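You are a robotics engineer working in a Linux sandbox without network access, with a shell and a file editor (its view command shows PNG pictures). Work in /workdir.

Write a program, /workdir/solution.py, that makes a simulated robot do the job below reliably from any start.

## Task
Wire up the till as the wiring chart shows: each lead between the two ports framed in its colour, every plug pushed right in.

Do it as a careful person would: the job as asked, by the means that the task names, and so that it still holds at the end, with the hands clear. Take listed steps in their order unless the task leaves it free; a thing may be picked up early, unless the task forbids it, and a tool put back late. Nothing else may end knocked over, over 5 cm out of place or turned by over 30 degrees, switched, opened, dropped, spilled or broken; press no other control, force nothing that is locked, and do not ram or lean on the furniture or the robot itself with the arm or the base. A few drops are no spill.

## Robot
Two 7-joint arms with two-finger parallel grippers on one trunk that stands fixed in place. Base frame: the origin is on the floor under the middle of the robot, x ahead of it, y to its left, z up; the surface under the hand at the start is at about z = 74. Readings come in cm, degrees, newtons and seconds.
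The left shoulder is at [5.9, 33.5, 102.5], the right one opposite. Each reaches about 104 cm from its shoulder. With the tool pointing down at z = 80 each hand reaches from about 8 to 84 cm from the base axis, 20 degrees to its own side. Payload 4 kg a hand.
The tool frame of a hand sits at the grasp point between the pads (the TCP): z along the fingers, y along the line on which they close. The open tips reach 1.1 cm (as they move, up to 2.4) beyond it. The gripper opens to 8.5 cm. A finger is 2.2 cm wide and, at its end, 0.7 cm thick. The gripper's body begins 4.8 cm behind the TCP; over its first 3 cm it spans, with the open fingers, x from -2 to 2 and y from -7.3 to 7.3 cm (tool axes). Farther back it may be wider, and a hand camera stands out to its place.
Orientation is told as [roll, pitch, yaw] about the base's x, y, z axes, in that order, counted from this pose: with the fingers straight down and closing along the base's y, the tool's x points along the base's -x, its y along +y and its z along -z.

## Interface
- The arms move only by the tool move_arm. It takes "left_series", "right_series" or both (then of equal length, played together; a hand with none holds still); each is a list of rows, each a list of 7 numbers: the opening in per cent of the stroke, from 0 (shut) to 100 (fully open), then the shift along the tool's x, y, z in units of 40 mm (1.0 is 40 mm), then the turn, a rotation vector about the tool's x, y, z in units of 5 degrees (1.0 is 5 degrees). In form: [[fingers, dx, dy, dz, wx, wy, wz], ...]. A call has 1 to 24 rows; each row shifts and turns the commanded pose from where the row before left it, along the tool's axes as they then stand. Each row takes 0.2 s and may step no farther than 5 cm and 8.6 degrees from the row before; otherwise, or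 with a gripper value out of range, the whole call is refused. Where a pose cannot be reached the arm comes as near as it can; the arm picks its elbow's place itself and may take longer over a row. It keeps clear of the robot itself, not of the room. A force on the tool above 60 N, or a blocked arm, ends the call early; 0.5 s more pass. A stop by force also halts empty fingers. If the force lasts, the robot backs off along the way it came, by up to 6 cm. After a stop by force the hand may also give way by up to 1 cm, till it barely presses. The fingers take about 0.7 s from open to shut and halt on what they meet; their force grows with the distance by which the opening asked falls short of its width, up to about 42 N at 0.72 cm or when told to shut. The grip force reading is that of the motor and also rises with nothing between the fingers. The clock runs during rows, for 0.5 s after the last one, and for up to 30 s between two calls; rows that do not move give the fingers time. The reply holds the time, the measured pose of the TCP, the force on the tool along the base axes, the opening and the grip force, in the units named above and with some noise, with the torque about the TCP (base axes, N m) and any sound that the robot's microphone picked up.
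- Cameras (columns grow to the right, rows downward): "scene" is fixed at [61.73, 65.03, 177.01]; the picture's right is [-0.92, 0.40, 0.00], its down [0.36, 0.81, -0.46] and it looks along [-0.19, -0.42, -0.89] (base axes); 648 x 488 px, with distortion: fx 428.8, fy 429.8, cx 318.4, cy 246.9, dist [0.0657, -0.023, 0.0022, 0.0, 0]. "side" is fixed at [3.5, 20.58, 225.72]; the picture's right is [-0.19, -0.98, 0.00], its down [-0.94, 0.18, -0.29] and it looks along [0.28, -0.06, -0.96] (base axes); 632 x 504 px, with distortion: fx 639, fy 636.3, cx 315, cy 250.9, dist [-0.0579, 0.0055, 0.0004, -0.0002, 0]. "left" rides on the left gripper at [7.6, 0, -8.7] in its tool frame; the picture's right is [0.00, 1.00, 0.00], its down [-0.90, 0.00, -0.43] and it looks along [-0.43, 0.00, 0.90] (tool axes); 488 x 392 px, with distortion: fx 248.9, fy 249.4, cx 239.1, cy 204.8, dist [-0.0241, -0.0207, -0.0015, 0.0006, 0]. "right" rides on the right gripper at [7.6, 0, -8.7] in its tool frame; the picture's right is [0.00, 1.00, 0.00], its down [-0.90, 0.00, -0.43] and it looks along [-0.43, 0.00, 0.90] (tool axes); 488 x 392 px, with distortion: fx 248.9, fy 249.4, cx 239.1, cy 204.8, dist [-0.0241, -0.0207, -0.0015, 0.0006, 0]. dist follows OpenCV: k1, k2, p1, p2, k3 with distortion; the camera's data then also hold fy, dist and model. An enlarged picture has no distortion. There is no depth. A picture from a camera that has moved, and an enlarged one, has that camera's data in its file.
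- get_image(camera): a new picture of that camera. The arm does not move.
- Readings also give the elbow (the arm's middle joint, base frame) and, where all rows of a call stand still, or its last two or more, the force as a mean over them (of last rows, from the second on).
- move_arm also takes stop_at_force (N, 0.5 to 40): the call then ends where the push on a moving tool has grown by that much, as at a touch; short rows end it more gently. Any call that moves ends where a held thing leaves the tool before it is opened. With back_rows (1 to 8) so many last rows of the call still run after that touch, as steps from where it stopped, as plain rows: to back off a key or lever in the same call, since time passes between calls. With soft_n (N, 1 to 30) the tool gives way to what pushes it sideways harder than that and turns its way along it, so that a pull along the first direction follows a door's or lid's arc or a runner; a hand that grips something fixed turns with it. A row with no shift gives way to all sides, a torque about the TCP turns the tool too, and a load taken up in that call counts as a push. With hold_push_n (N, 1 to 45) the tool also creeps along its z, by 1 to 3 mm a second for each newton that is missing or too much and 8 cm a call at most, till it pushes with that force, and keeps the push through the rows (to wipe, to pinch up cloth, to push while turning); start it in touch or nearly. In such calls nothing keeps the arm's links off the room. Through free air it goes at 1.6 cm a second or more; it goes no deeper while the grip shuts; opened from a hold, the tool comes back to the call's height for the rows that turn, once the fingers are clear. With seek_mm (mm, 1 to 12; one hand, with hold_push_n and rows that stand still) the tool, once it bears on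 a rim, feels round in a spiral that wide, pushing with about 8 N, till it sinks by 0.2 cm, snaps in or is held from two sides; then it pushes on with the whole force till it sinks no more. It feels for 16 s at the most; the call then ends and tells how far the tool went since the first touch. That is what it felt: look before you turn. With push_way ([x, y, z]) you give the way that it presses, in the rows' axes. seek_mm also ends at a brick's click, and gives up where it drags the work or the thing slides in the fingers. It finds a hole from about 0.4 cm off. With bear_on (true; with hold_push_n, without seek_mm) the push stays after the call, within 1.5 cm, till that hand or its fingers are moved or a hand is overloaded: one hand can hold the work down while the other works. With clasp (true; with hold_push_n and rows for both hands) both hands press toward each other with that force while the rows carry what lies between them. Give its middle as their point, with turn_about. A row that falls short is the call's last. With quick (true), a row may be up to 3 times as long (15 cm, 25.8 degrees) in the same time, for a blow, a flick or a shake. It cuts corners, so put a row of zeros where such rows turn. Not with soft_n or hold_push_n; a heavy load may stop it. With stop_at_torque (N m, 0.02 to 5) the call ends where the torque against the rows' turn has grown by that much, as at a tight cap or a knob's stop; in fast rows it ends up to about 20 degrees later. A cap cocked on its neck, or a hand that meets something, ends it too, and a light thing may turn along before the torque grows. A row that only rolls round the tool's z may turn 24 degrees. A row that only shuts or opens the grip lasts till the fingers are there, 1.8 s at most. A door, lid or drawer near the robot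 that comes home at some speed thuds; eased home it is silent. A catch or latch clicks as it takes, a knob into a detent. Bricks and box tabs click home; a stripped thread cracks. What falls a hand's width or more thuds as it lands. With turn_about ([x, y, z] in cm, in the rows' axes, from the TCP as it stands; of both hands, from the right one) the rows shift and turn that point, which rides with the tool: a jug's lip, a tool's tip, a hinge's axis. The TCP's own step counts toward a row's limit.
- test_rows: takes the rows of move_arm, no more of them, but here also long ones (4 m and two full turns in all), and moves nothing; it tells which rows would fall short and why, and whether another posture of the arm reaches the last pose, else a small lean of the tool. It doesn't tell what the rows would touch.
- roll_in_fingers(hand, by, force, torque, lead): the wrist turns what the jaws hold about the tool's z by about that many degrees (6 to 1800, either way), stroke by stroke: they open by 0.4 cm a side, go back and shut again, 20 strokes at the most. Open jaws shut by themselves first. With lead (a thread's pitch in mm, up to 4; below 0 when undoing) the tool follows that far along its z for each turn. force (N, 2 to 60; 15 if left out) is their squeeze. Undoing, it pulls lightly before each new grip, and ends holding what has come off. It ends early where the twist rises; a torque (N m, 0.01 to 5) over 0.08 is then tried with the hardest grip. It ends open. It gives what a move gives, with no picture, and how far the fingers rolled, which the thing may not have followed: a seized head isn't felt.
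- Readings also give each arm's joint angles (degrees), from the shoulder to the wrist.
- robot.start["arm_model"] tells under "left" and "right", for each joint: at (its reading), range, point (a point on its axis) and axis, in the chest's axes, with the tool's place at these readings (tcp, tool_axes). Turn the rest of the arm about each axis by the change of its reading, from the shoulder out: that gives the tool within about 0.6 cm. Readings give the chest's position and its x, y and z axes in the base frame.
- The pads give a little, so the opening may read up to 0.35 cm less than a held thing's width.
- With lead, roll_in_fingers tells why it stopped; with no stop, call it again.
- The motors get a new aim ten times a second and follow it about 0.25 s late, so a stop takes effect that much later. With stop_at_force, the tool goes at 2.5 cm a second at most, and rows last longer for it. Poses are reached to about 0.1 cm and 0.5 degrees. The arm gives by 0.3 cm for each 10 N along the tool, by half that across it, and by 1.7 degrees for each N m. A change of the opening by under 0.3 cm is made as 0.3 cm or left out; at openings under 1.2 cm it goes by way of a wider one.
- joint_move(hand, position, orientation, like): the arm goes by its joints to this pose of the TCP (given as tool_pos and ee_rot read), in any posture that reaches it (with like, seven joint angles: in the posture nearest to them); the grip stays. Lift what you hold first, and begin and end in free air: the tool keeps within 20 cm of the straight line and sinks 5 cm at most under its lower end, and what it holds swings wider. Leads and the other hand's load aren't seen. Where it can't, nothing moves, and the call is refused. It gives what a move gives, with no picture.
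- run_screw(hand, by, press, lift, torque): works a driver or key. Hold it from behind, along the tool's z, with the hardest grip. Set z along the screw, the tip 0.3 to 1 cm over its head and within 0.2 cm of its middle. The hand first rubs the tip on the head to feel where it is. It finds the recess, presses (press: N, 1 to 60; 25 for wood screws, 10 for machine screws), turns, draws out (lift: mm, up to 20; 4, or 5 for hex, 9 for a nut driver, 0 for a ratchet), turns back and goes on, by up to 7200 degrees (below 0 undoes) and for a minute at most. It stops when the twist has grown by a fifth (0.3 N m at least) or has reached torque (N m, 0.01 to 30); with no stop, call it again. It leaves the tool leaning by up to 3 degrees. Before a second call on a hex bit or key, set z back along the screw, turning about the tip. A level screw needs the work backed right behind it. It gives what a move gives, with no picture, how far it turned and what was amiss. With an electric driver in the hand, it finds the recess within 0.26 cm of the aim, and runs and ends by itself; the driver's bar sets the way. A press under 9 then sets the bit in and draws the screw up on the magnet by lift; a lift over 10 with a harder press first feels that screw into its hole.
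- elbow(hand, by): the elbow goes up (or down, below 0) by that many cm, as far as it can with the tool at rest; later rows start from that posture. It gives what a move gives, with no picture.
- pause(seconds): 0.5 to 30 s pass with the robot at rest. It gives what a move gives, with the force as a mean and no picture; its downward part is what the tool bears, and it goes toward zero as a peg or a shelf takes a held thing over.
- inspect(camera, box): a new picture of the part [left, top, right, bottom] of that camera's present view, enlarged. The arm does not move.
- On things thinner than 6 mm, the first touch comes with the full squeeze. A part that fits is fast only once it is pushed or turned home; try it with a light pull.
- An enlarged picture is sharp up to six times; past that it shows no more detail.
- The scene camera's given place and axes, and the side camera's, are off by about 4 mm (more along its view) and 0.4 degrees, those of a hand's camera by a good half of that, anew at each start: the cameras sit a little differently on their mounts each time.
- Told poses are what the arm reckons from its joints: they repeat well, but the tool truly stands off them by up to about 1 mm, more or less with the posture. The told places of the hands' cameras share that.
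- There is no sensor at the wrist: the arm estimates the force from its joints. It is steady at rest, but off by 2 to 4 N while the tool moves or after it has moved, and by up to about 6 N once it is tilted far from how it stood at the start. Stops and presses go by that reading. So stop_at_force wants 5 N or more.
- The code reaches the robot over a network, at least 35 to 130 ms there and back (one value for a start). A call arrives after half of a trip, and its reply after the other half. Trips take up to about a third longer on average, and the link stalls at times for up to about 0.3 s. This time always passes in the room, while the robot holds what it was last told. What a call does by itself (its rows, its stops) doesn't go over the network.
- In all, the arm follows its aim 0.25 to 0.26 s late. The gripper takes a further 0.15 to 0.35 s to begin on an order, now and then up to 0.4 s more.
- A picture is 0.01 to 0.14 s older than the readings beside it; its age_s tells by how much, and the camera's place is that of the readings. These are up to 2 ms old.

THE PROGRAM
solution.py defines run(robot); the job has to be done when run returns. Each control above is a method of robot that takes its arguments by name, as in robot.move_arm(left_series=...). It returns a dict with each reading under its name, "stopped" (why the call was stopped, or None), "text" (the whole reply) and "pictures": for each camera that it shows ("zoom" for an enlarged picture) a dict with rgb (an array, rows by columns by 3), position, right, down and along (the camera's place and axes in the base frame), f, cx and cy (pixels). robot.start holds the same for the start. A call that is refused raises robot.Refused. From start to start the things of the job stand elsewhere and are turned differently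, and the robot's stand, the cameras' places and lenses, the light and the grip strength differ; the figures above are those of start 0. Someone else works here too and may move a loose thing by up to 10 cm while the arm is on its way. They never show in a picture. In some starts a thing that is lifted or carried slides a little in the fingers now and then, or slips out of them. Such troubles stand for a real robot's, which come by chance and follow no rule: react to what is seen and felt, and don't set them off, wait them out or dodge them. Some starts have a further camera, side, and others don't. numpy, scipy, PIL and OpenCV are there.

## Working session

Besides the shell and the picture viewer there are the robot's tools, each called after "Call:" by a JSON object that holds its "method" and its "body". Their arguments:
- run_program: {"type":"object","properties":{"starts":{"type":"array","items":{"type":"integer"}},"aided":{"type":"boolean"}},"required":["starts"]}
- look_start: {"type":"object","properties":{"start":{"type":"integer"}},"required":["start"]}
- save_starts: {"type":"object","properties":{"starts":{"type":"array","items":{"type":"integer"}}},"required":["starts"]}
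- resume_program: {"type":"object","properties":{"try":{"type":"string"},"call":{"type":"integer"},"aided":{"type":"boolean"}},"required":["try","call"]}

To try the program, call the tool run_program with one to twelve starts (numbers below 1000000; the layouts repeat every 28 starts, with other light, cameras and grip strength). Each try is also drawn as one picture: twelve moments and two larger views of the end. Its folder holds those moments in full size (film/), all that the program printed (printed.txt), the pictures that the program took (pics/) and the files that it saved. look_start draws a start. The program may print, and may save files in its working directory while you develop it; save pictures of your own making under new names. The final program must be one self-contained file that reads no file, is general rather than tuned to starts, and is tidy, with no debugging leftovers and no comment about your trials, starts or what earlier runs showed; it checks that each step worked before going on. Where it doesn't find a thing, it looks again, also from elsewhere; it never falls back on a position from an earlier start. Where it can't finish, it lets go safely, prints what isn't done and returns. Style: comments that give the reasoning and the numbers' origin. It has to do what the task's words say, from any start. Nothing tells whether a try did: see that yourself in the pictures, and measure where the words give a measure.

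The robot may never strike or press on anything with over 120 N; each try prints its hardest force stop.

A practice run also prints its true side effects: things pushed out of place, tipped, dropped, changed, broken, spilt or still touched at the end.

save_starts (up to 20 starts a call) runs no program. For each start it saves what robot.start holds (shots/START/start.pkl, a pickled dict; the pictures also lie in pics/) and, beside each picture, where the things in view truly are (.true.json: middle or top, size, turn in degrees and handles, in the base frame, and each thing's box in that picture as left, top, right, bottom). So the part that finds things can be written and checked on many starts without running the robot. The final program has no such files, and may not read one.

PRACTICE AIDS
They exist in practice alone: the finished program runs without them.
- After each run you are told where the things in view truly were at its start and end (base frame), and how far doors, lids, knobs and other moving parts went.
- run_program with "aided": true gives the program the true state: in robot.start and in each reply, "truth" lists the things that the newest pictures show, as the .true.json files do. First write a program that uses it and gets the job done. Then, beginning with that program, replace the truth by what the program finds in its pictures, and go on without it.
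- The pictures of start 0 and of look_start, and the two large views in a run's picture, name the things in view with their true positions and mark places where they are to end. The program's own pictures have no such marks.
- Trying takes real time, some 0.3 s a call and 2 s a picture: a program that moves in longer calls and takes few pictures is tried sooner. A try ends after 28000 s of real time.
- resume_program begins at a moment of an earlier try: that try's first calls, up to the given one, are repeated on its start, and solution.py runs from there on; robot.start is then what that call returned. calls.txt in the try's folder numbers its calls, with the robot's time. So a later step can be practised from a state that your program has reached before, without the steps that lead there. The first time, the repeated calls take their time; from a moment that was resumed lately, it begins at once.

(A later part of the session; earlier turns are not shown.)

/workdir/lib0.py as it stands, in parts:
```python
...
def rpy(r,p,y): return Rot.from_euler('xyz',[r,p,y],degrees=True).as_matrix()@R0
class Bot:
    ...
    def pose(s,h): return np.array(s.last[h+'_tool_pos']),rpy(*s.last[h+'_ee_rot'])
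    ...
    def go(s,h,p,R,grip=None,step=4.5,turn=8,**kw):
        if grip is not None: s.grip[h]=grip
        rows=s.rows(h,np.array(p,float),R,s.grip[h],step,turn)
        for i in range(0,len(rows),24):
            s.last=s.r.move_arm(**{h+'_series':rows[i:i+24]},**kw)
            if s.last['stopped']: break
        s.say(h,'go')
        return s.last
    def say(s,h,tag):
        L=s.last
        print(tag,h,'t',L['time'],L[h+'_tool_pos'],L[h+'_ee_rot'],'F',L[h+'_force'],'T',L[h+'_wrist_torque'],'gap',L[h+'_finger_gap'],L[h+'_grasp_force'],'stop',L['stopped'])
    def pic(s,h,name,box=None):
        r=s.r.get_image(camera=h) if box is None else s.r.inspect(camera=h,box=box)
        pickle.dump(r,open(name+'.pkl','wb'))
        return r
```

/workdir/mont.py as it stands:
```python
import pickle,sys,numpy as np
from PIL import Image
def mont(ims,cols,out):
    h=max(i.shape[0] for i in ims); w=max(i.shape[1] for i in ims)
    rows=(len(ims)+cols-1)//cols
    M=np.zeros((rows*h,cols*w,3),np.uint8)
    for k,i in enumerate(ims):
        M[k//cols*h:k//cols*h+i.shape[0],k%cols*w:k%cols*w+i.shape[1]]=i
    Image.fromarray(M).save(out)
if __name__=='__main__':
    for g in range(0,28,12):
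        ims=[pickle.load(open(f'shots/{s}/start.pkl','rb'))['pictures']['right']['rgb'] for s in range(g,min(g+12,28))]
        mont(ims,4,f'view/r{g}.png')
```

View /workdir/view/a.png

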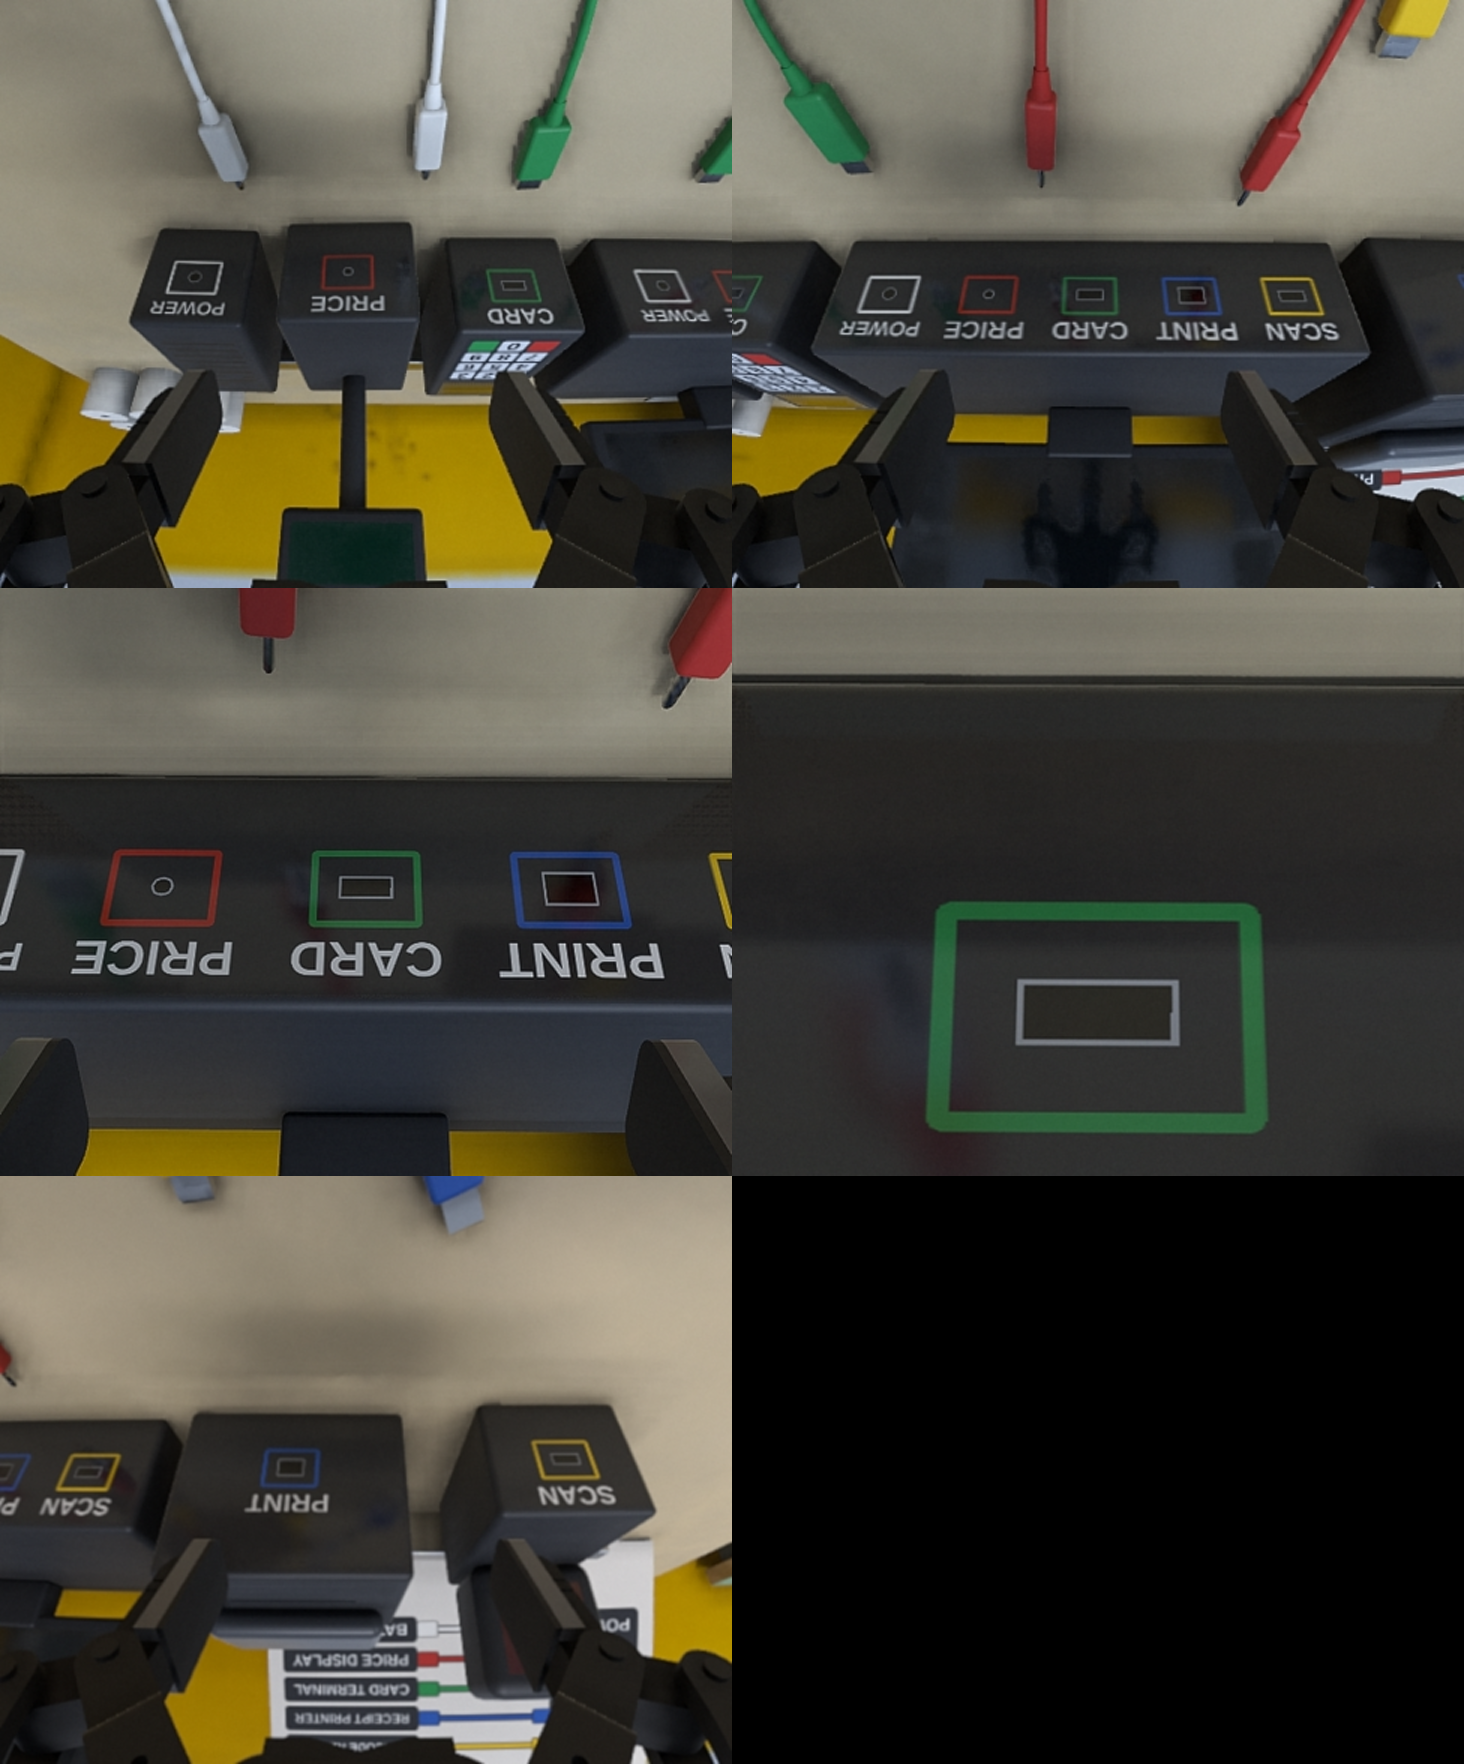

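View /workdir/runs/003_start0/film.png

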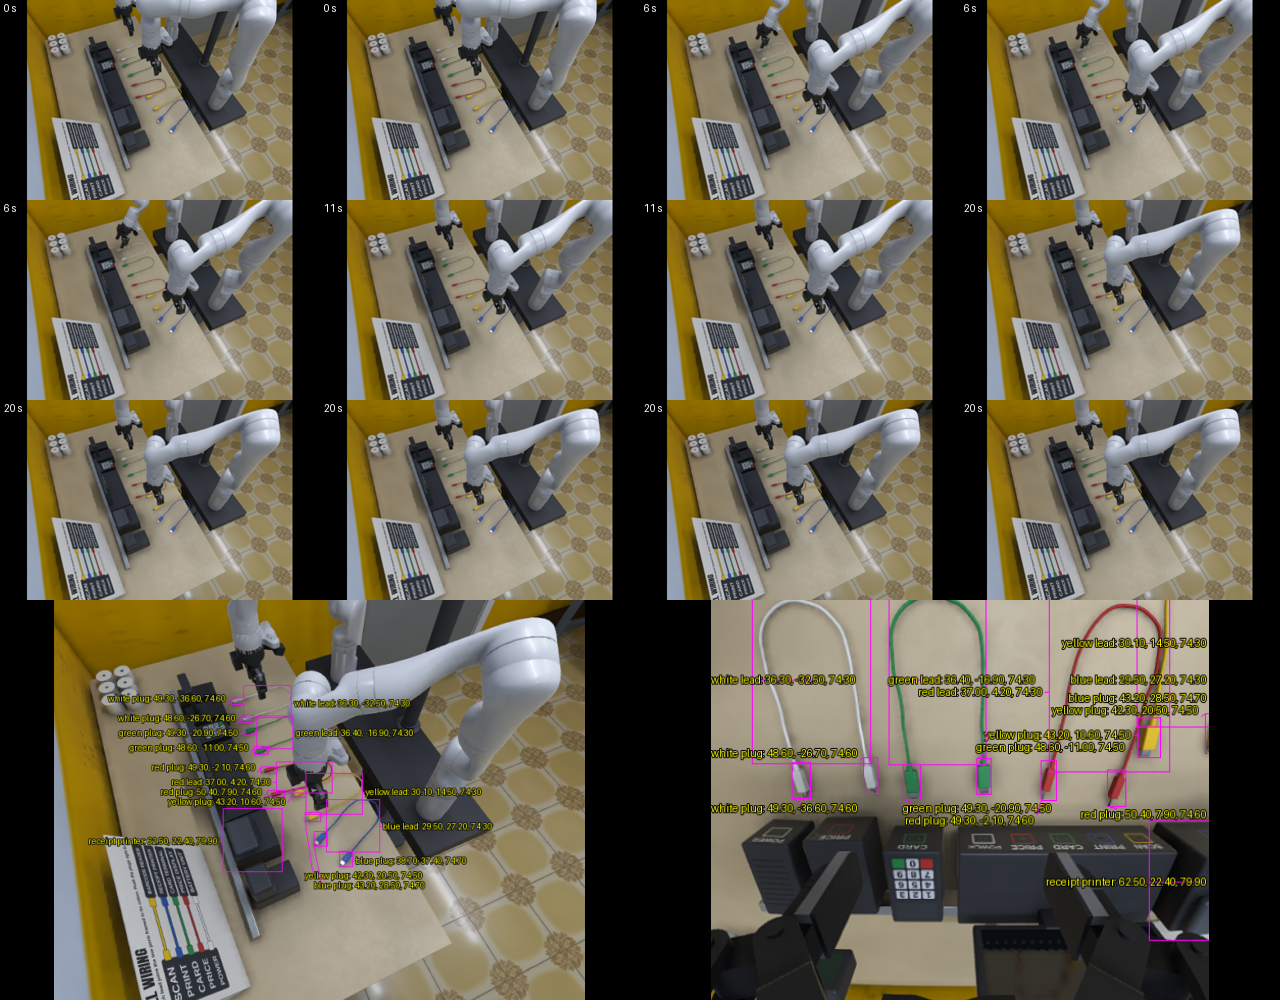

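```bash
cd /workdir; cat lib0.py > solution.py; cat >> solution.py <<'E'
def proj(c,P):
    d=np.array(P)-c['position']; z=d@c['along']
    return c['cx']+c['f']*(d@c['right'])/z, c['cy']+c['f']*(d@c['down'])/z
def zoom(b,h,P,name,k=6):
    p,R=b.pose(h)
    c=dict(position=p+R@[7.6,0,-8.7],right=R@[0,1,0],down=R@[-.902,0,-.431],along=R@[-.431,0,.902],f=248.9,cx=239.1,cy=204.8)
    u,v=proj(c,P); w,hh=244/k,196/k
    u=min(max(u,w),488-w); v=min(max(v,hh),392-hh)
    return b.pic(h,name,[int(u-w),int(v-hh),int(u+w),int(v+hh)])
def run(robot):
    b=Bot(robot)
    b.go('left',[40,35,105],rpy(0,-15,0))
    print(b.last['left_joint angles'])
    # plugs from above and aslant
    P={'w':(48.6,-26.7,74.6),'g':(48.6,-11,74.5),'r':(49.3,-2.1,74.6),'y':(43.2,10.6,74.5)}
    for k,p in P.items():
        b.go('right',[p[0]+8,p[1],89],rpy(0,0,0)); print(b.last['right_joint angles'])
        zoom(b,'right',p,k+'_top',3.5)
    # side view of the plugs
    b.go('right',[46,-15,90],rpy(0,0,0))
    b.go('right',[48.6,-24,81],rpy(0,-25,-80)); print(b.last['right_joint angles'])
    b.pic('right','side0')
    zoom(b,'right',P['w'],'w_side',3)
    zoom(b,'right',(49.3,-20.9,74.5),'g_side',2.5)
    b.go('right',[46,-30,92],rpy(0,-15,0))
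    # ports
    for k,y in (('bat',-38.5),('price',-29.5),('card',-20.5),('tw',-9),('tr',-4.5),('tg',0),('tb',4.5),('ty',9)):
        b.go('right',[50,y,82],rpy(0,-25,0)); print(b.last['right_joint angles'])
        zoom(b,'right',(56.5,y,77.5),k+'_a',4)
        if k in('bat','price','card','tg'):
            b.go('right',[48,y+6,82],rpy(0,-25,0))
            zoom(b,'right',(56.5,y,77.5),k+'_b',4)
    b.go('right',[45,-30,100],rpy(0,-15,0))
    b.go('right',[62,-50,95],rpy(0,-20,60)); print(b.last['right_joint angles'])
    b.pic('right','rail')
    b.go('right',[45,-30,100],rpy(0,-15,0))
    b.go('left',[51,28.5,89],rpy(0,0,0)); print(b.last['left_joint angles'])
    zoom(b,'left',(43.2,28.5,74.7),'b_top',3.5)
    for k,y in (('print',22.4),('scan',35)):
        b.go('left',[49,y,82],rpy(0,-25,0)); print(b.last['left_joint angles'])
        zoom(b,'left',(56,y,77.5),k+'_a',4)
        b.go('left',[47,y+6,82],rpy(0,-25,0))
        zoom(b,'left',(56,y,77.5),k+'_b',4)
    b.go('left',[45,40,100],rpy(0,-15,0))
    b.go('left',[62,48,92],rpy(0,-25,-70)); print(b.last['left_joint angles'])
    b.pic('left','rail2')
    b.go('left',[45,40,100],rpy(0,-15,0))
E
```

```text
(no output)
```

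Call:
{"method": "run_program", "body": {"starts": [0]}}

```text
start 0: the program ran to its end; ended at 64 s after 57 calls; force stops 0; side effects: none; picture: runs/004_start0/film.png
truly, at the start (base frame, cm): yellow lead middle [30.1, 14.5, 74.3]; yellow plug middle [43.2, 10.6, 74.5], turned -87.0 degrees; yellow plug middle [42.3, 20.5, 74.5], turned -85.0 degrees; blue lead middle [29.5, 27.2, 74.3]; blue plug middle [43.2, 28.5, 74.7], turned -63.0 degrees; blue plug middle [38.7, 37.4, 74.7], turned -63.0 degrees; green lead middle [36.4, -16.9, 74.3]; green plug middle [48.6, -11.0, 74.5], turned -86.0 degrees; green plug middle [49.3, -20.9, 74.5], turned -86.0 degrees; red lead middle [37.0, 4.2, 74.3]; red plug middle [50.4, 7.9, 74.6], turned -96.0 degrees; red plug middle [49.3, -2.1, 74.6], turned -96.0 degrees; white lead middle [36.3, -32.5, 74.3]; white plug middle [48.6, -26.7, 74.6], turned -86.0 degrees; white plug middle [49.3, -36.6, 74.6], turned -86.0 degrees; card terminal middle [63.0, -20.5, 77.6], turned -90.0 degrees
truly, at the end (base frame, cm): yellow lead middle [30.1, 14.5, 74.3]; yellow plug middle [43.2, 10.6, 74.5], turned -87.0 degrees; yellow plug middle [42.3, 20.5, 74.5], turned -85.0 degrees; blue lead middle [29.5, 27.2, 74.3]; blue plug middle [43.2, 28.5, 74.7], turned -63.0 degrees; blue plug middle [38.7, 37.4, 74.7], turned -63.0 degrees; green lead middle [36.4, -16.9, 74.3]; green plug middle [48.6, -11.0, 74.5], turned -86.0 degrees; green plug middle [49.3, -20.9, 74.5], turned -86.0 degrees; red lead middle [37.0, 4.2, 74.3]; red plug middle [50.4, 7.9, 74.6], turned -96.0 degrees; red plug middle [49.3, -2.1, 74.6], turned -96.0 degrees; white lead middle [36.3, -32.5, 74.3]; white plug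 middle [48.6, -26.7, 74.6], turned -86.0 degrees; white plug middle [49.3, -36.6, 74.6], turned -86.0 degrees; price display middle [61.6, -30.5, 84.4], turned -89.0 degrees
.6 [50.02, -8.96, 82.04] [0.2, -25.0, 0.1] F [1.1, -0.2, -0.1] T [0.0, -0.04, 0.0] gap 8.51 0.1 stop None
[51.9, 34.8, 20.2, 116.8, 18.8, 10.2, 125.0]
go right t 27.6 [49.95, -4.56, 81.96] [0.0, -24.9, 0.0] F [1.3, -0.3, -0.2] T [0.01, -0.07, 0.0] gap 8.51 0.1 stop None
[56.3, 37.2, 20.0, 111.3, 17.8, 15.1, 121.4]
go right t 28.6 [50.05, -0.02, 81.99] [-0.3, -25.4, 0.0] F [1.0, -0.7, 0.0] T [0.09, -0.01, 0.01] gap 8.51 0.1 stop None
[60.1, 39.8, 19.8, 104.9, 17.2, 20.1, 118.0]
go right t 29.5 [48.05, 6.05, 82.08] [-0.1, -25.0, -0.1] F [0.8, -1.0, -0.4] T [0.13, -0.06, 0.06] gap 8.51 0.0 stop None
go right t 30.3 [50.01, 4.58, 82.04] [0.2, -24.9, -0.1] F [-0.1, 0.2, -0.1] T [0.03, -0.15, 0.06] gap 8.51 0.0 stop None
[62.5, 42.6, 19.2, 97.8, 13.9, 25.4, 118.2]
go right t 31.1 [49.93, 8.94, 81.95] [0.0, -24.9, 0.4] F [0.5, 0.3, -0.8] T [0.05, -0.27, 0.1] gap 8.51 0.1 stop None
[64.3, 45.7, 18.0, 90.4, 13.5, 30.6, 116.3]
go right t 34.5 [44.95, -29.98, 99.85] [0.1, -15.2, 0.1] F [0.5, -0.7, 0.2] T [0.14, -0.02, 0.2] gap 8.51 0.1 stop None
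go right t 42.2 [56.03, -43.24, 96.78] [0.7, -18.4, 39.1] F [0.3, -0.4, -0.9] T [0.05, -0.04, 0.03] gap 8.51 0.0 stop None
[-49.8, 87.0, -130.8, 91.0, 86.1, 112.2, 175.6]
go right t 44.1 [45.0, -29.93, 99.93] [0.0, -14.9, -0.2] F [1.1, -0.7, 0.4] T [0.06, 0.0, 0.09] gap 8.51 0.1 stop None
go left t 48.2 [50.99, 28.49, 89.05] [0.2, -0.2, 0.2] F [-0.8, 0.4, -0.3] T [-0.04, -0.11, 0.02] gap 8.51 0.1 stop None
[148.8, -39.3, 125.3, 100.4, 37.0, 60.0, 142.9]
go left t 50.4 [48.97, 22.43, 82.06] [-0.1, -24.7, -0.1] F [-0.5, 1.4, 0.3] T [-0.25, -0.12, 0.01] gap 8.51 0.3 stop None
[175.3, -31.3, 153.6, 130.4, 101.0, 20.0, 67.3]
go left t 51.5 [46.93, 28.39, 81.96] [-0.2, -25.1, 0.1] F [-0.5, -0.1, 0.5] T [-0.05, -0.08, -0.03] gap 8.51 0.1 stop None
go left t 53.2 [49.06, 34.8, 81.92] [-0.1, -25.1, 0.1] F [-0.9, 0.4, 0.2] T [-0.21, -0.09, 0.16] gap 8.51 0.1 stop None
[146.8, -32.3, 146.0, 133.9, 117.2, 15.9, 72.5]
go left t 55.0 [47.12, 41.14, 82.04] [0.2, -24.7, -0.2] F [-0.8, -0.1, -1.2] T [0.02, -0.35, -0.02] gap 8.51 0.1 stop None
go left t 57.9 [44.85, 40.02, 99.99] [0.2, -15.2, 0.1] F [-0.1, 0.6, 0.3] T [0.03, -0.19, 0.06] gap 8.51 0.0 stop None
go left t 61.1 [61.95, 47.94, 91.92] [-0.4, -25.3, -70.0] F [-0.7, 0.3, 1.7] T [0.18, -0.14, 0.17] gap 8.51 0.0 stop None
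[135.6, -47.4, 150.9, 69.5, 175.4, -69.0, 95.2]
go left t 63.6 [45.02, 39.94, 99.97] [0.1, -15.4, 0.2] F [0.5, 1.0, 0.3] T [-0.1, 0.07, -0.08] gap 8.51 0.0 stop None
```

```bash
cd /workdir; ls runs; cat runs/004*/printed.txt
```

```text
003_start0
004_start0
go left t 3.6 [40.01, 34.99, 105.05] [-0.1, -15.1, -0.1] F [-0.4, -1.0, -0.4] T [0.21, -0.23, 0.07] gap 8.51 0.1 stop None
[44.4, -9.2, 42.5, 114.0, 7.7, 57.9, 175.4]
go right t 5.5 [56.67, -26.82, 89.02] [0.1, 0.1, 0.0] F [1.3, 0.4, 0.8] T [-0.09, 0.14, 0.05] gap 8.51 0.5 stop None
[-10.4, 39.2, -29.0, 85.8, 20.5, 60.5, 156.6]
go right t 6.9 [56.57, -10.94, 88.99] [-0.2, 0.0, -0.1] F [2.3, -0.9, -0.5] T [-0.01, 0.05, -0.02] gap 8.51 0.1 stop None
[8.4, 44.0, -28.4, 76.2, 21.6, 65.2, 140.7]
go right t 7.9 [57.27, -2.1, 88.93] [-0.2, 0.0, -0.1] F [0.5, -1.4, 0.4] T [0.15, -0.12, 0.06] gap 8.51 0.0 stop None
[19.2, 49.6, -26.2, 63.8, 21.0, 71.1, 135.9]
go right t 10.0 [51.22, 10.51, 89.14] [0.2, 0.1, 0.0] F [-0.1, 0.4, -1.5] T [-0.06, -0.01, 0.04] gap 8.51 0.1 stop None
[33.4, 53.4, -25.9, 55.2, 21.1, 75.2, 124.9]
go right t 12.5 [46.03, -14.91, 89.94] [0.2, -0.1, 0.2] F [0.9, -0.7, -0.4] T [0.08, -0.07, -0.04] gap 8.51 0.1 stop None
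go right t 15.4 [48.62, -24.02, 80.97] [-0.1, -25.2, -80.2] F [0.0, -0.1, -0.8] T [-0.07, -0.07, -0.04] gap 8.51 0.1 stop None
[33.9, 40.8, 8.4, 103.3, 25.6, 47.2, 53.3]
go right t 19.1 [45.97, -30.04, 91.9] [0.4, -15.2, 0.1] F [0.6, -0.3, -0.6] T [0.11, -0.11, 0.09] gap 8.51 0.1 stop None
go right t 20.7 [49.95, -38.57, 82.04] [-0.2, -24.9, 0.2] F [0.7, 1.3, 0.7] T [-0.15, 0.12, 0.07] gap 8.51 0.0 stop None
[-10.1, 28.5, 0.3, 130.3, 52.3, -5.5, 137.4]
go right t 21.7 [48.02, -32.57, 82.04] [-0.3, -24.9, 0.0] F [0.1, -1.1, 0.7] T [0.15, -0.1, 0.08] gap 8.51 0.1 stop None
go right t 22.5 [49.96, -29.39, 81.93] [0.2, -25.0, -0.2] F [1.6, 0.4, 0.1] T [-0.11, 0.03, 0.04] gap 8.51 0.1 stop None
[16.0, 28.7, 12.7, 131.4, 38.7, -5.6, 134.3]
go right t 23.6 [47.98, -23.52, 82.08] [0.1, -25.1, 0.0] F [-0.2, -1.7, -0.4] T [0.21, -0.34, 0.08] gap 8.51 0.0 stop None
go right t 24.4 [50.04, -20.47, 82.02] [0.1, -25.0, 0.2] F [0.8, -0.7, -0.1] T [0.07, -0.07, 0.14] gap 8.51 0.0 stop None
[34.8, 30.4, 17.6, 127.4, 30.5, -0.1, 128.4]
go right t 25.3 [47.95, -14.55, 81.93] [-0.3, -24.9, -0.1] F [1.3, -1.0, 0.3] T [0.16, -0.02, 0.02] gap 8.51 0.0 stop None
go right t 26.6 [50.02, -8.96, 82.04] [0.2, -25.0, 0.1] F [1.1, -0.2, -0.1] T [0.0, -0.04, 0.0] gap 8.51 0.1 stop None
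[51.9, 34.8, 20.2, 116.8, 18.8, 10.2, 125.0]
go right t 27.6 [49.95, -4.56, 81.96] [0.0, -24.9, 0.0] F [1.3, -0.3, -0.2] T [0.01, -0.07, 0.0] gap 8.51 0.1 stop None
[56.3, 37.2, 20.0, 111.3, 17.8, 15.1, 121.4]
go right t 28.6 [50.05, -0.02, 81.99] [-0.3, -25.4, 0.0] F [1.0, -0.7, 0.0] T [0.09, -0.01, 0.01] gap 8.51 0.1 stop None
[60.1, 39.8, 19.8, 104.9, 17.2, 20.1, 118.0]
go right t 29.5 [48.05, 6.05, 82.08] [-0.1, -25.0, -0.1] F [0.8, -1.0, -0.4] T [0.13, -0.06, 0.06] gap 8.51 0.0 stop None
go right t 30.3 [50.01, 4.58, 82.04] [0.2, -24.9, -0.1] F [-0.1, 0.2, -0.1] T [0.03, -0.15, 0.06] gap 8.51 0.0 stop None
[62.5, 42.6, 19.2, 97.8, 13.9, 25.4, 118.2]
go right t 31.1 [49.93, 8.94, 81.95] [0.0, -24.9, 0.4] F [0.5, 0.3, -0.8] T [0.05, -0.27, 0.1] gap 8.51 0.1 stop None
[64.3, 45.7, 18.0, 90.4, 13.5, 30.6, 116.3]
go right t 34.5 [44.95, -29.98, 99.85] [0.1, -15.2, 0.1] F [0.5, -0.7, 0.2] T [0.14, -0.02, 0.2] gap 8.51 0.1 stop None
go right t 42.2 [56.03, -43.24, 96.78] [0.7, -18.4, 39.1] F [0.3, -0.4, -0.9] T [0.05, -0.04, 0.03] gap 8.51 0.0 stop None
[-49.8, 87.0, -130.8, 91.0, 86.1, 112.2, 175.6]
go right t 44.1 [45.0, -29.93, 99.93] [0.0, -14.9, -0.2] F [1.1, -0.7, 0.4] T [0.06, 0.0, 0.09] gap 8.51 0.1 stop None
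go left t 48.2 [50.99, 28.49, 89.05] [0.2, -0.2, 0.2] F [-0.8, 0.4, -0.3] T [-0.04, -0.11, 0.02] gap 8.51 0.1 stop None
[148.8, -39.3, 125.3, 100.4, 37.0, 60.0, 142.9]
go left t 50.4 [48.97, 22.43, 82.06] [-0.1, -24.7, -0.1] F [-0.5, 1.4, 0.3] T [-0.25, -0.12, 0.01] gap 8.51 0.3 stop None
[175.3, -31.3, 153.6, 130.4, 101.0, 20.0, 67.3]
go left t 51.5 [46.93, 28.39, 81.96] [-0.2, -25.1, 0.1] F [-0.5, -0.1, 0.5] T [-0.05, -0.08, -0.03] gap 8.51 0.1 stop None
go left t 53.2 [49.06, 34.8, 81.92] [-0.1, -25.1, 0.1] F [-0.9, 0.4, 0.2] T [-0.21, -0.09, 0.16] gap 8.51 0.1 stop None
[146.8, -32.3, 146.0, 133.9, 117.2, 15.9, 72.5]
go left t 55.0 [47.12, 41.14, 82.04] [0.2, -24.7, -0.2] F [-0.8, -0.1, -1.2] T [0.02, -0.35, -0.02] gap 8.51 0.1 stop None
go left t 57.9 [44.85, 40.02, 99.99] [0.2, -15.2, 0.1] F [-0.1, 0.6, 0.3] T [0.03, -0.19, 0.06] gap 8.51 0.0 stop None
go left t 61.1 [61.95, 47.94, 91.92] [-0.4, -25.3, -70.0] F [-0.7, 0.3, 1.7] T [0.18, -0.14, 0.17] gap 8.51 0.0 stop None
[135.6, -47.4, 150.9, 69.5, 175.4, -69.0, 95.2]
go left t 63.6 [45.02, 39.94, 99.97] [0.1, -15.4, 0.2] F [0.5, 1.0, 0.3] T [-0.1, 0.07, -0.08] gap 8.51 0.0 stop None
```

```bash
cd /workdir; cat > pk.py <<'E'
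import pickle,numpy as np,cv2
from mont import mont
def L(run,n):
    r=pickle.load(open(f'{run}/{n}.pkl','rb')); return list(r['pictures'].values())[0]
def up(im,k=1.5): return cv2.resize(im,None,fx=k,fy=k,interpolation=cv2.INTER_CUBIC)
E
python3 -c "
from pk import *
R='runs/004_start0'
mont([up(L(R,n)['rgb'],1.25) for n in ['w_top','g_top','r_top','y_top','b_top','side0','w_side','g_side','rail2']],3,'view/a.png')
mont([L(R,n)['rgb'] for n in 'bat_a price_a card_a tw_a tr_a tg_a tb_a ty_a print_a scan_a scan_b rail'.split()],4,'view/b.png')
"
```

```text
(no output)
```

View /workdir/view/a.png

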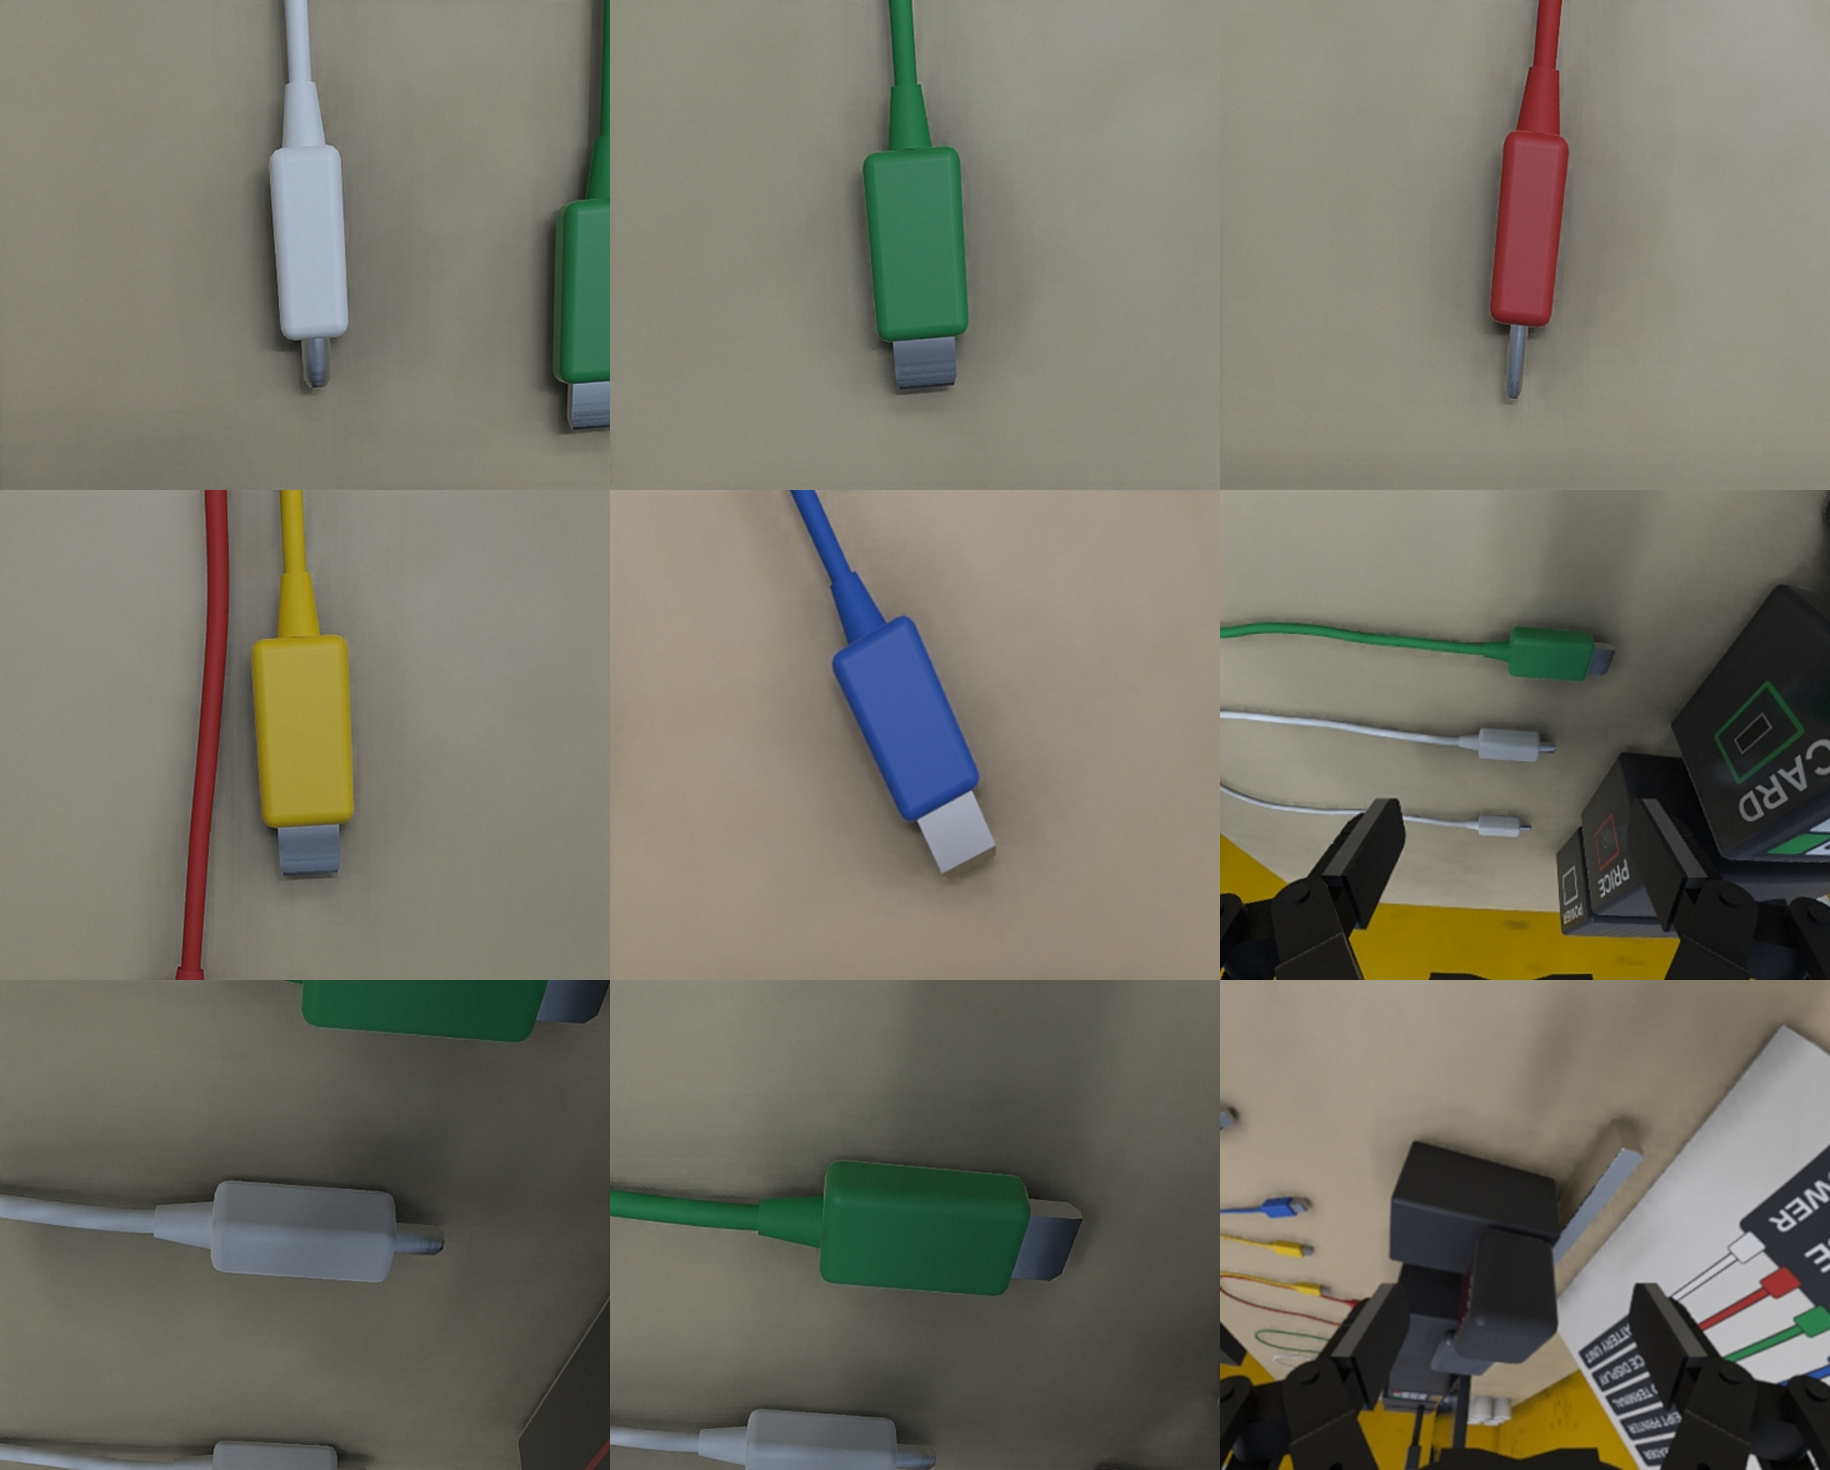

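View /workdir/view/b.png

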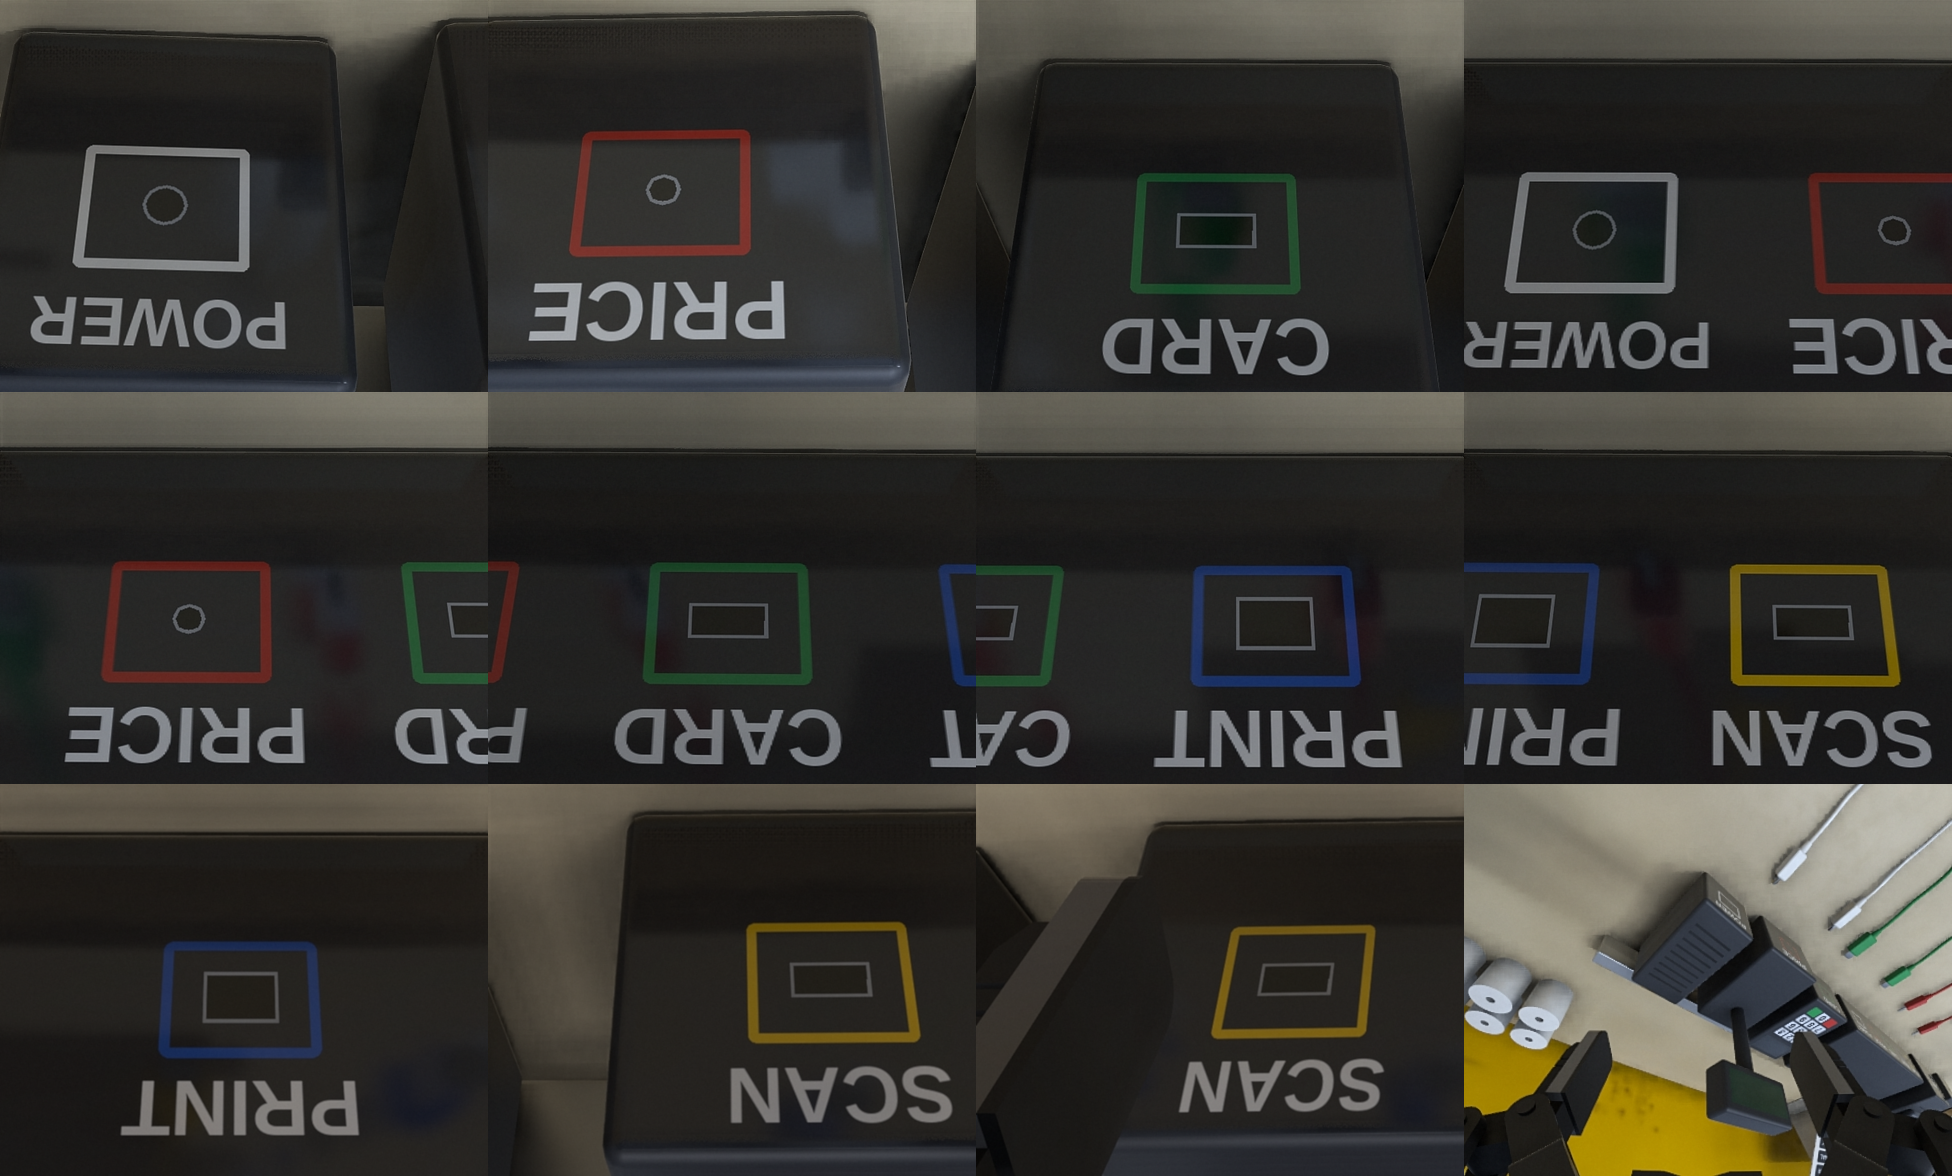

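```bash
cd /workdir; cat > meas.py <<'E'
from pk import *
from scipy.ndimage import map_coordinates
from scipy.optimize import least_squares
R='runs/004_start0'
def proj(c,P):
    d=np.asarray(P)-c['position']; z=d@c['along']
    return np.stack([c['cx']+c['f']*(d@c['right'])/z, c['cy']+c['f']*(d@c['down'])/z],-1)
def ray(c,uv):
    uv=np.asarray(uv,float)
    return c['along']+((uv[...,0]-c['cx'])/c['f'])[...,None]*c['right']+((uv[...,1]-c['cy'])/c['f'])[...,None]*c['down']
def quads(c):
    g=c['rgb'].max(2).astype(np.float32); g=cv2.GaussianBlur(g,(0,0),0.7)
    m=((g-cv2.morphologyEx(g,cv2.MORPH_OPEN,np.ones((21,21))))>22).astype(np.uint8)
    cs,hi=cv2.findContours(m,cv2.RETR_CCOMP,cv2.CHAIN_APPROX_NONE)
    best=max([k for k in range(len(cs)) if hi[0][k][3]>=0],key=lambda k:cv2.contourArea(cs[k]))
    q=cv2.approxPolyDP(cs[best],8,True)[:,0].astype(float)
    mid=q.mean(0); q=q[np.argsort(np.arctan2(*(q-mid).T[::-1]))]
    out=[[],[]]
    for i in range(4):
        a,b=q[i],q[(i+1)%4]; t=(b-a)/np.linalg.norm(b-a); n=np.array([t[1],-t[0]])
        s=np.arange(-6,18,.25); pts=[[],[]]
        for f in np.linspace(.1,.9,30):
            p=a+f*(b-a); v=map_coordinates(g,(p+s[:,None]*n).T[::-1],order=1); d=np.gradient(v)
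            for j,sg in enumerate((1,-1)):
                k=np.argmax(sg*d); w=np.clip(sg*d[max(k-6,0):k+7],0,None); pts[j].append(p+n*(w@s[max(k-6,0):k+7])/w.sum())
        for j in (0,1):
            vx,vy,x,y=cv2.fitLine(np.float32(pts[j]),cv2.DIST_HUBER,0,.01,.01)[:,0]; out[j].append(np.cross([x,y,1],[x+vx,y+vy,1]))
    res=[]
    for ls in out:
        P=np.array([np.cross(ls[i-1],ls[i]) for i in range(4)]); res.append(P[:,:2]/P[:,2:])
    return res
for k in 'bat price card tg print scan'.split():
    ca,cb=L(R,k+'_a'),L(R,k+'_b'); qa,qb=quads(ca),quads(cb)
    for j in (0,1):
        def res(x):
            t=np.array([-np.sin(x[3]),np.cos(x[3]),0]); P=np.array([x[:3]+a*x[4]/2*t+b*x[5]/2*np.array([0,0,1]) for a,b in((-1,-1),(1,-1),(1,1),(-1,1))])
            return np.r_[(proj(ca,P)-qa[j]).ravel(),(proj(cb,P)-qb[j]).ravel()]
        r=least_squares(res,[56,ca['position'][1],77.5,0,3,2.5]); x=r.x
        print(k,j,x[:3].round(3),np.degrees(x[3]).round(2),x[4:].round(3),np.abs(r.fun).max().round(2))
for k in 'tw tr tg tb ty'.split():
    c=L(R,k+'_a'); q=quads(c)[1]; d=ray(c,q); P=c['position']+d*((56.5-c['position'][0])/d[:,0])[:,None]
    print(k,P.mean(0).round(3),(P[1]-P[0]).round(3),(P[2]-P[1]).round(3))
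E
python3 meas.py
```

```text
bat 0 [ 56.681 -39.865  78.812] 25.33 [2.095 1.339] 85.34
bat 1 [ 56.679 -39.871  78.817] 24.37 [2.524 1.67 ] 88.29
price 0 [ 58.322 -30.78   77.885] 20.69 [2.173 1.388] 94.79
price 1 [ 58.301 -30.781  77.896] 17.29 [2.613 1.79 ] 93.76
card 0 [ 56.175 -20.575  78.401] 9.78 [2.125 1.338] 24.73
card 1 [ 56.181 -20.576  78.401] 10.06 [2.4  1.59] 28.55
tg 0 [ 5.6053e+01 -6.4000e-02  7.8453e+01] 9.47 [2.085 1.326] 24.43
tg 1 [ 5.6052e+01 -6.3000e-02  7.8457e+01] 10.06 [2.377 1.593] 28.84
print 0 [55.692 22.31  78.083] 9.66 [2.084 1.48 ] 19.85
print 1 [55.684 22.308 78.09 ] 10.31 [2.386 1.768] 23.92
scan 0 [54.89  36.73  78.099] 1.25 [2.643 2.032] 0.73
scan 1 [54.888 36.731 78.1  ] 1.27 [3.018 2.411] 0.69
tw [ 56.5   -11.145  78.242] [0.    3.083 0.02 ] [ 0.    -0.017  2.464]
tr [56.5   -5.628 78.249] [0.    3.079 0.029] [ 0.    -0.019  2.457]
tg [ 5.6500e+01 -5.8000e-02  7.8263e+01] [0.    3.057 0.004] [ 0.    -0.013  2.471]
tb [56.5    5.374 78.29 ] [0.    3.076 0.015] [ 0.    -0.015  2.463]
ty [56.5   10.997 78.226] [0.    3.075 0.006] [ 0.    -0.017  2.475]
```

```bash
cd /workdir; cat >> lib0.py <<'E'
def proj(c,P):
    d=np.array(P)-c['position']; z=d@c['along']
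    return c['cx']+c['f']*(d@c['right'])/z, c['cy']+c['f']*(d@c['down'])/z
def zoom(b,h,P,name,k=6):
    p,R=b.pose(h)
    c=dict(position=p+R@[7.6,0,-8.7],right=R@[0,1,0],down=R@[-.902,0,-.431],along=R@[-.431,0,.902],f=248.9,cx=239.1,cy=204.8)
    u,v=proj(c,P); w,hh=244/k,196/k
    u=min(max(u,w),488-w); v=min(max(v,hh),392-hh)
    return b.pic(h,name,[int(u-w),int(v-hh),int(u+w),int(v+hh)])
def raw(b,h,rows,tag='raw',**kw):
    b.last=b.r.move_arm(**{h+'_series':[[float(x) for x in r] for r in rows]},**kw); b.say(h,tag); return b.last
E
cat lib0.py > solution.py; cat >> solution.py <<'E'
def run(robot):
    b=Bot(robot); h='right'
    b.go('left',[45,28,108],rpy(0,0,0))
    b.go(h,[50,-6.5,82],rpy(0,-15,0))
    for i in range(3): raw(b,h,[[100,0,0,0,0,0,0]],'zero')
    for i in range(5): raw(b,h,[[100,0,0.005,0,0,0,0]],'y+0.02')
    for i in range(4): raw(b,h,[[100,0,-0.0125,0,0,0,0]],'y-0.05')
    for i in range(4): raw(b,h,[[100,0,0,0.0125,0,0,0]],'z+0.05')
    for i in range(4): raw(b,h,[[100,0,0,0,0,0,0.04]],'wz+0.2')
    for i in range(4): raw(b,h,[[100,0,0,0,0,0.04,0]],'wy+0.2')
    for g in (60,40,30,20,10,0,28):
        raw(b,h,[[g,0,0,0,0,0,0]],'grip%d'%g)
        if g in (40,20,0): b.pic(h,'g%d'%g)
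    b.grip[h]=28
    b.go(h,[50,-6.5,78],rpy(0,-15,0))
    r=b.go(h,[50,-6.5,75],rpy(0,-15,0),step=0.15,stop_at_force=6); print(r['text'])
    raw(b,h,[[28,0,0,0,0,0,0]]*3,'zero')
    b.go(h,[50,-6.5,78],rpy(0,0,0))
    r=b.go(h,[50,-6.5,75],rpy(0,0,0),step=0.15,stop_at_force=6)
    b.go(h,[50,-6.5,78],rpy(0,-15,0),grip=15)
    r=b.go(h,[50,-6.5,75],rpy(0,-15,0),step=0.15,stop_at_force=6)
    b.go(h,[50,-6.5,80],rpy(0,-15,0),grip=32)
    b.go(h,[47.2,-11.1,80],rpy(0,-15,4))
    b.pic(h,'pre')
    b.go(h,[47.2,-11.1,76.7],rpy(0,-15,4),step=1)
    b.pic(h,'down')
    raw(b,h,[[0,0,0,0,0,0,0]],'close'); b.grip[h]=0
    zoom(b,h,(48.6,-11,74.5),'held0',3)
    b.go(h,[47.2,-11.1,80.5],rpy(0,-15,4),step=1)
    b.go(h,[50,0,80.5],rpy(0,-15,0),step=1.5)
    b.pic(h,'at'); zoom(b,h,(53,0,78.3),'atz',3)
    b.pic('scene','sc')
E
```

```text
(no output)
```

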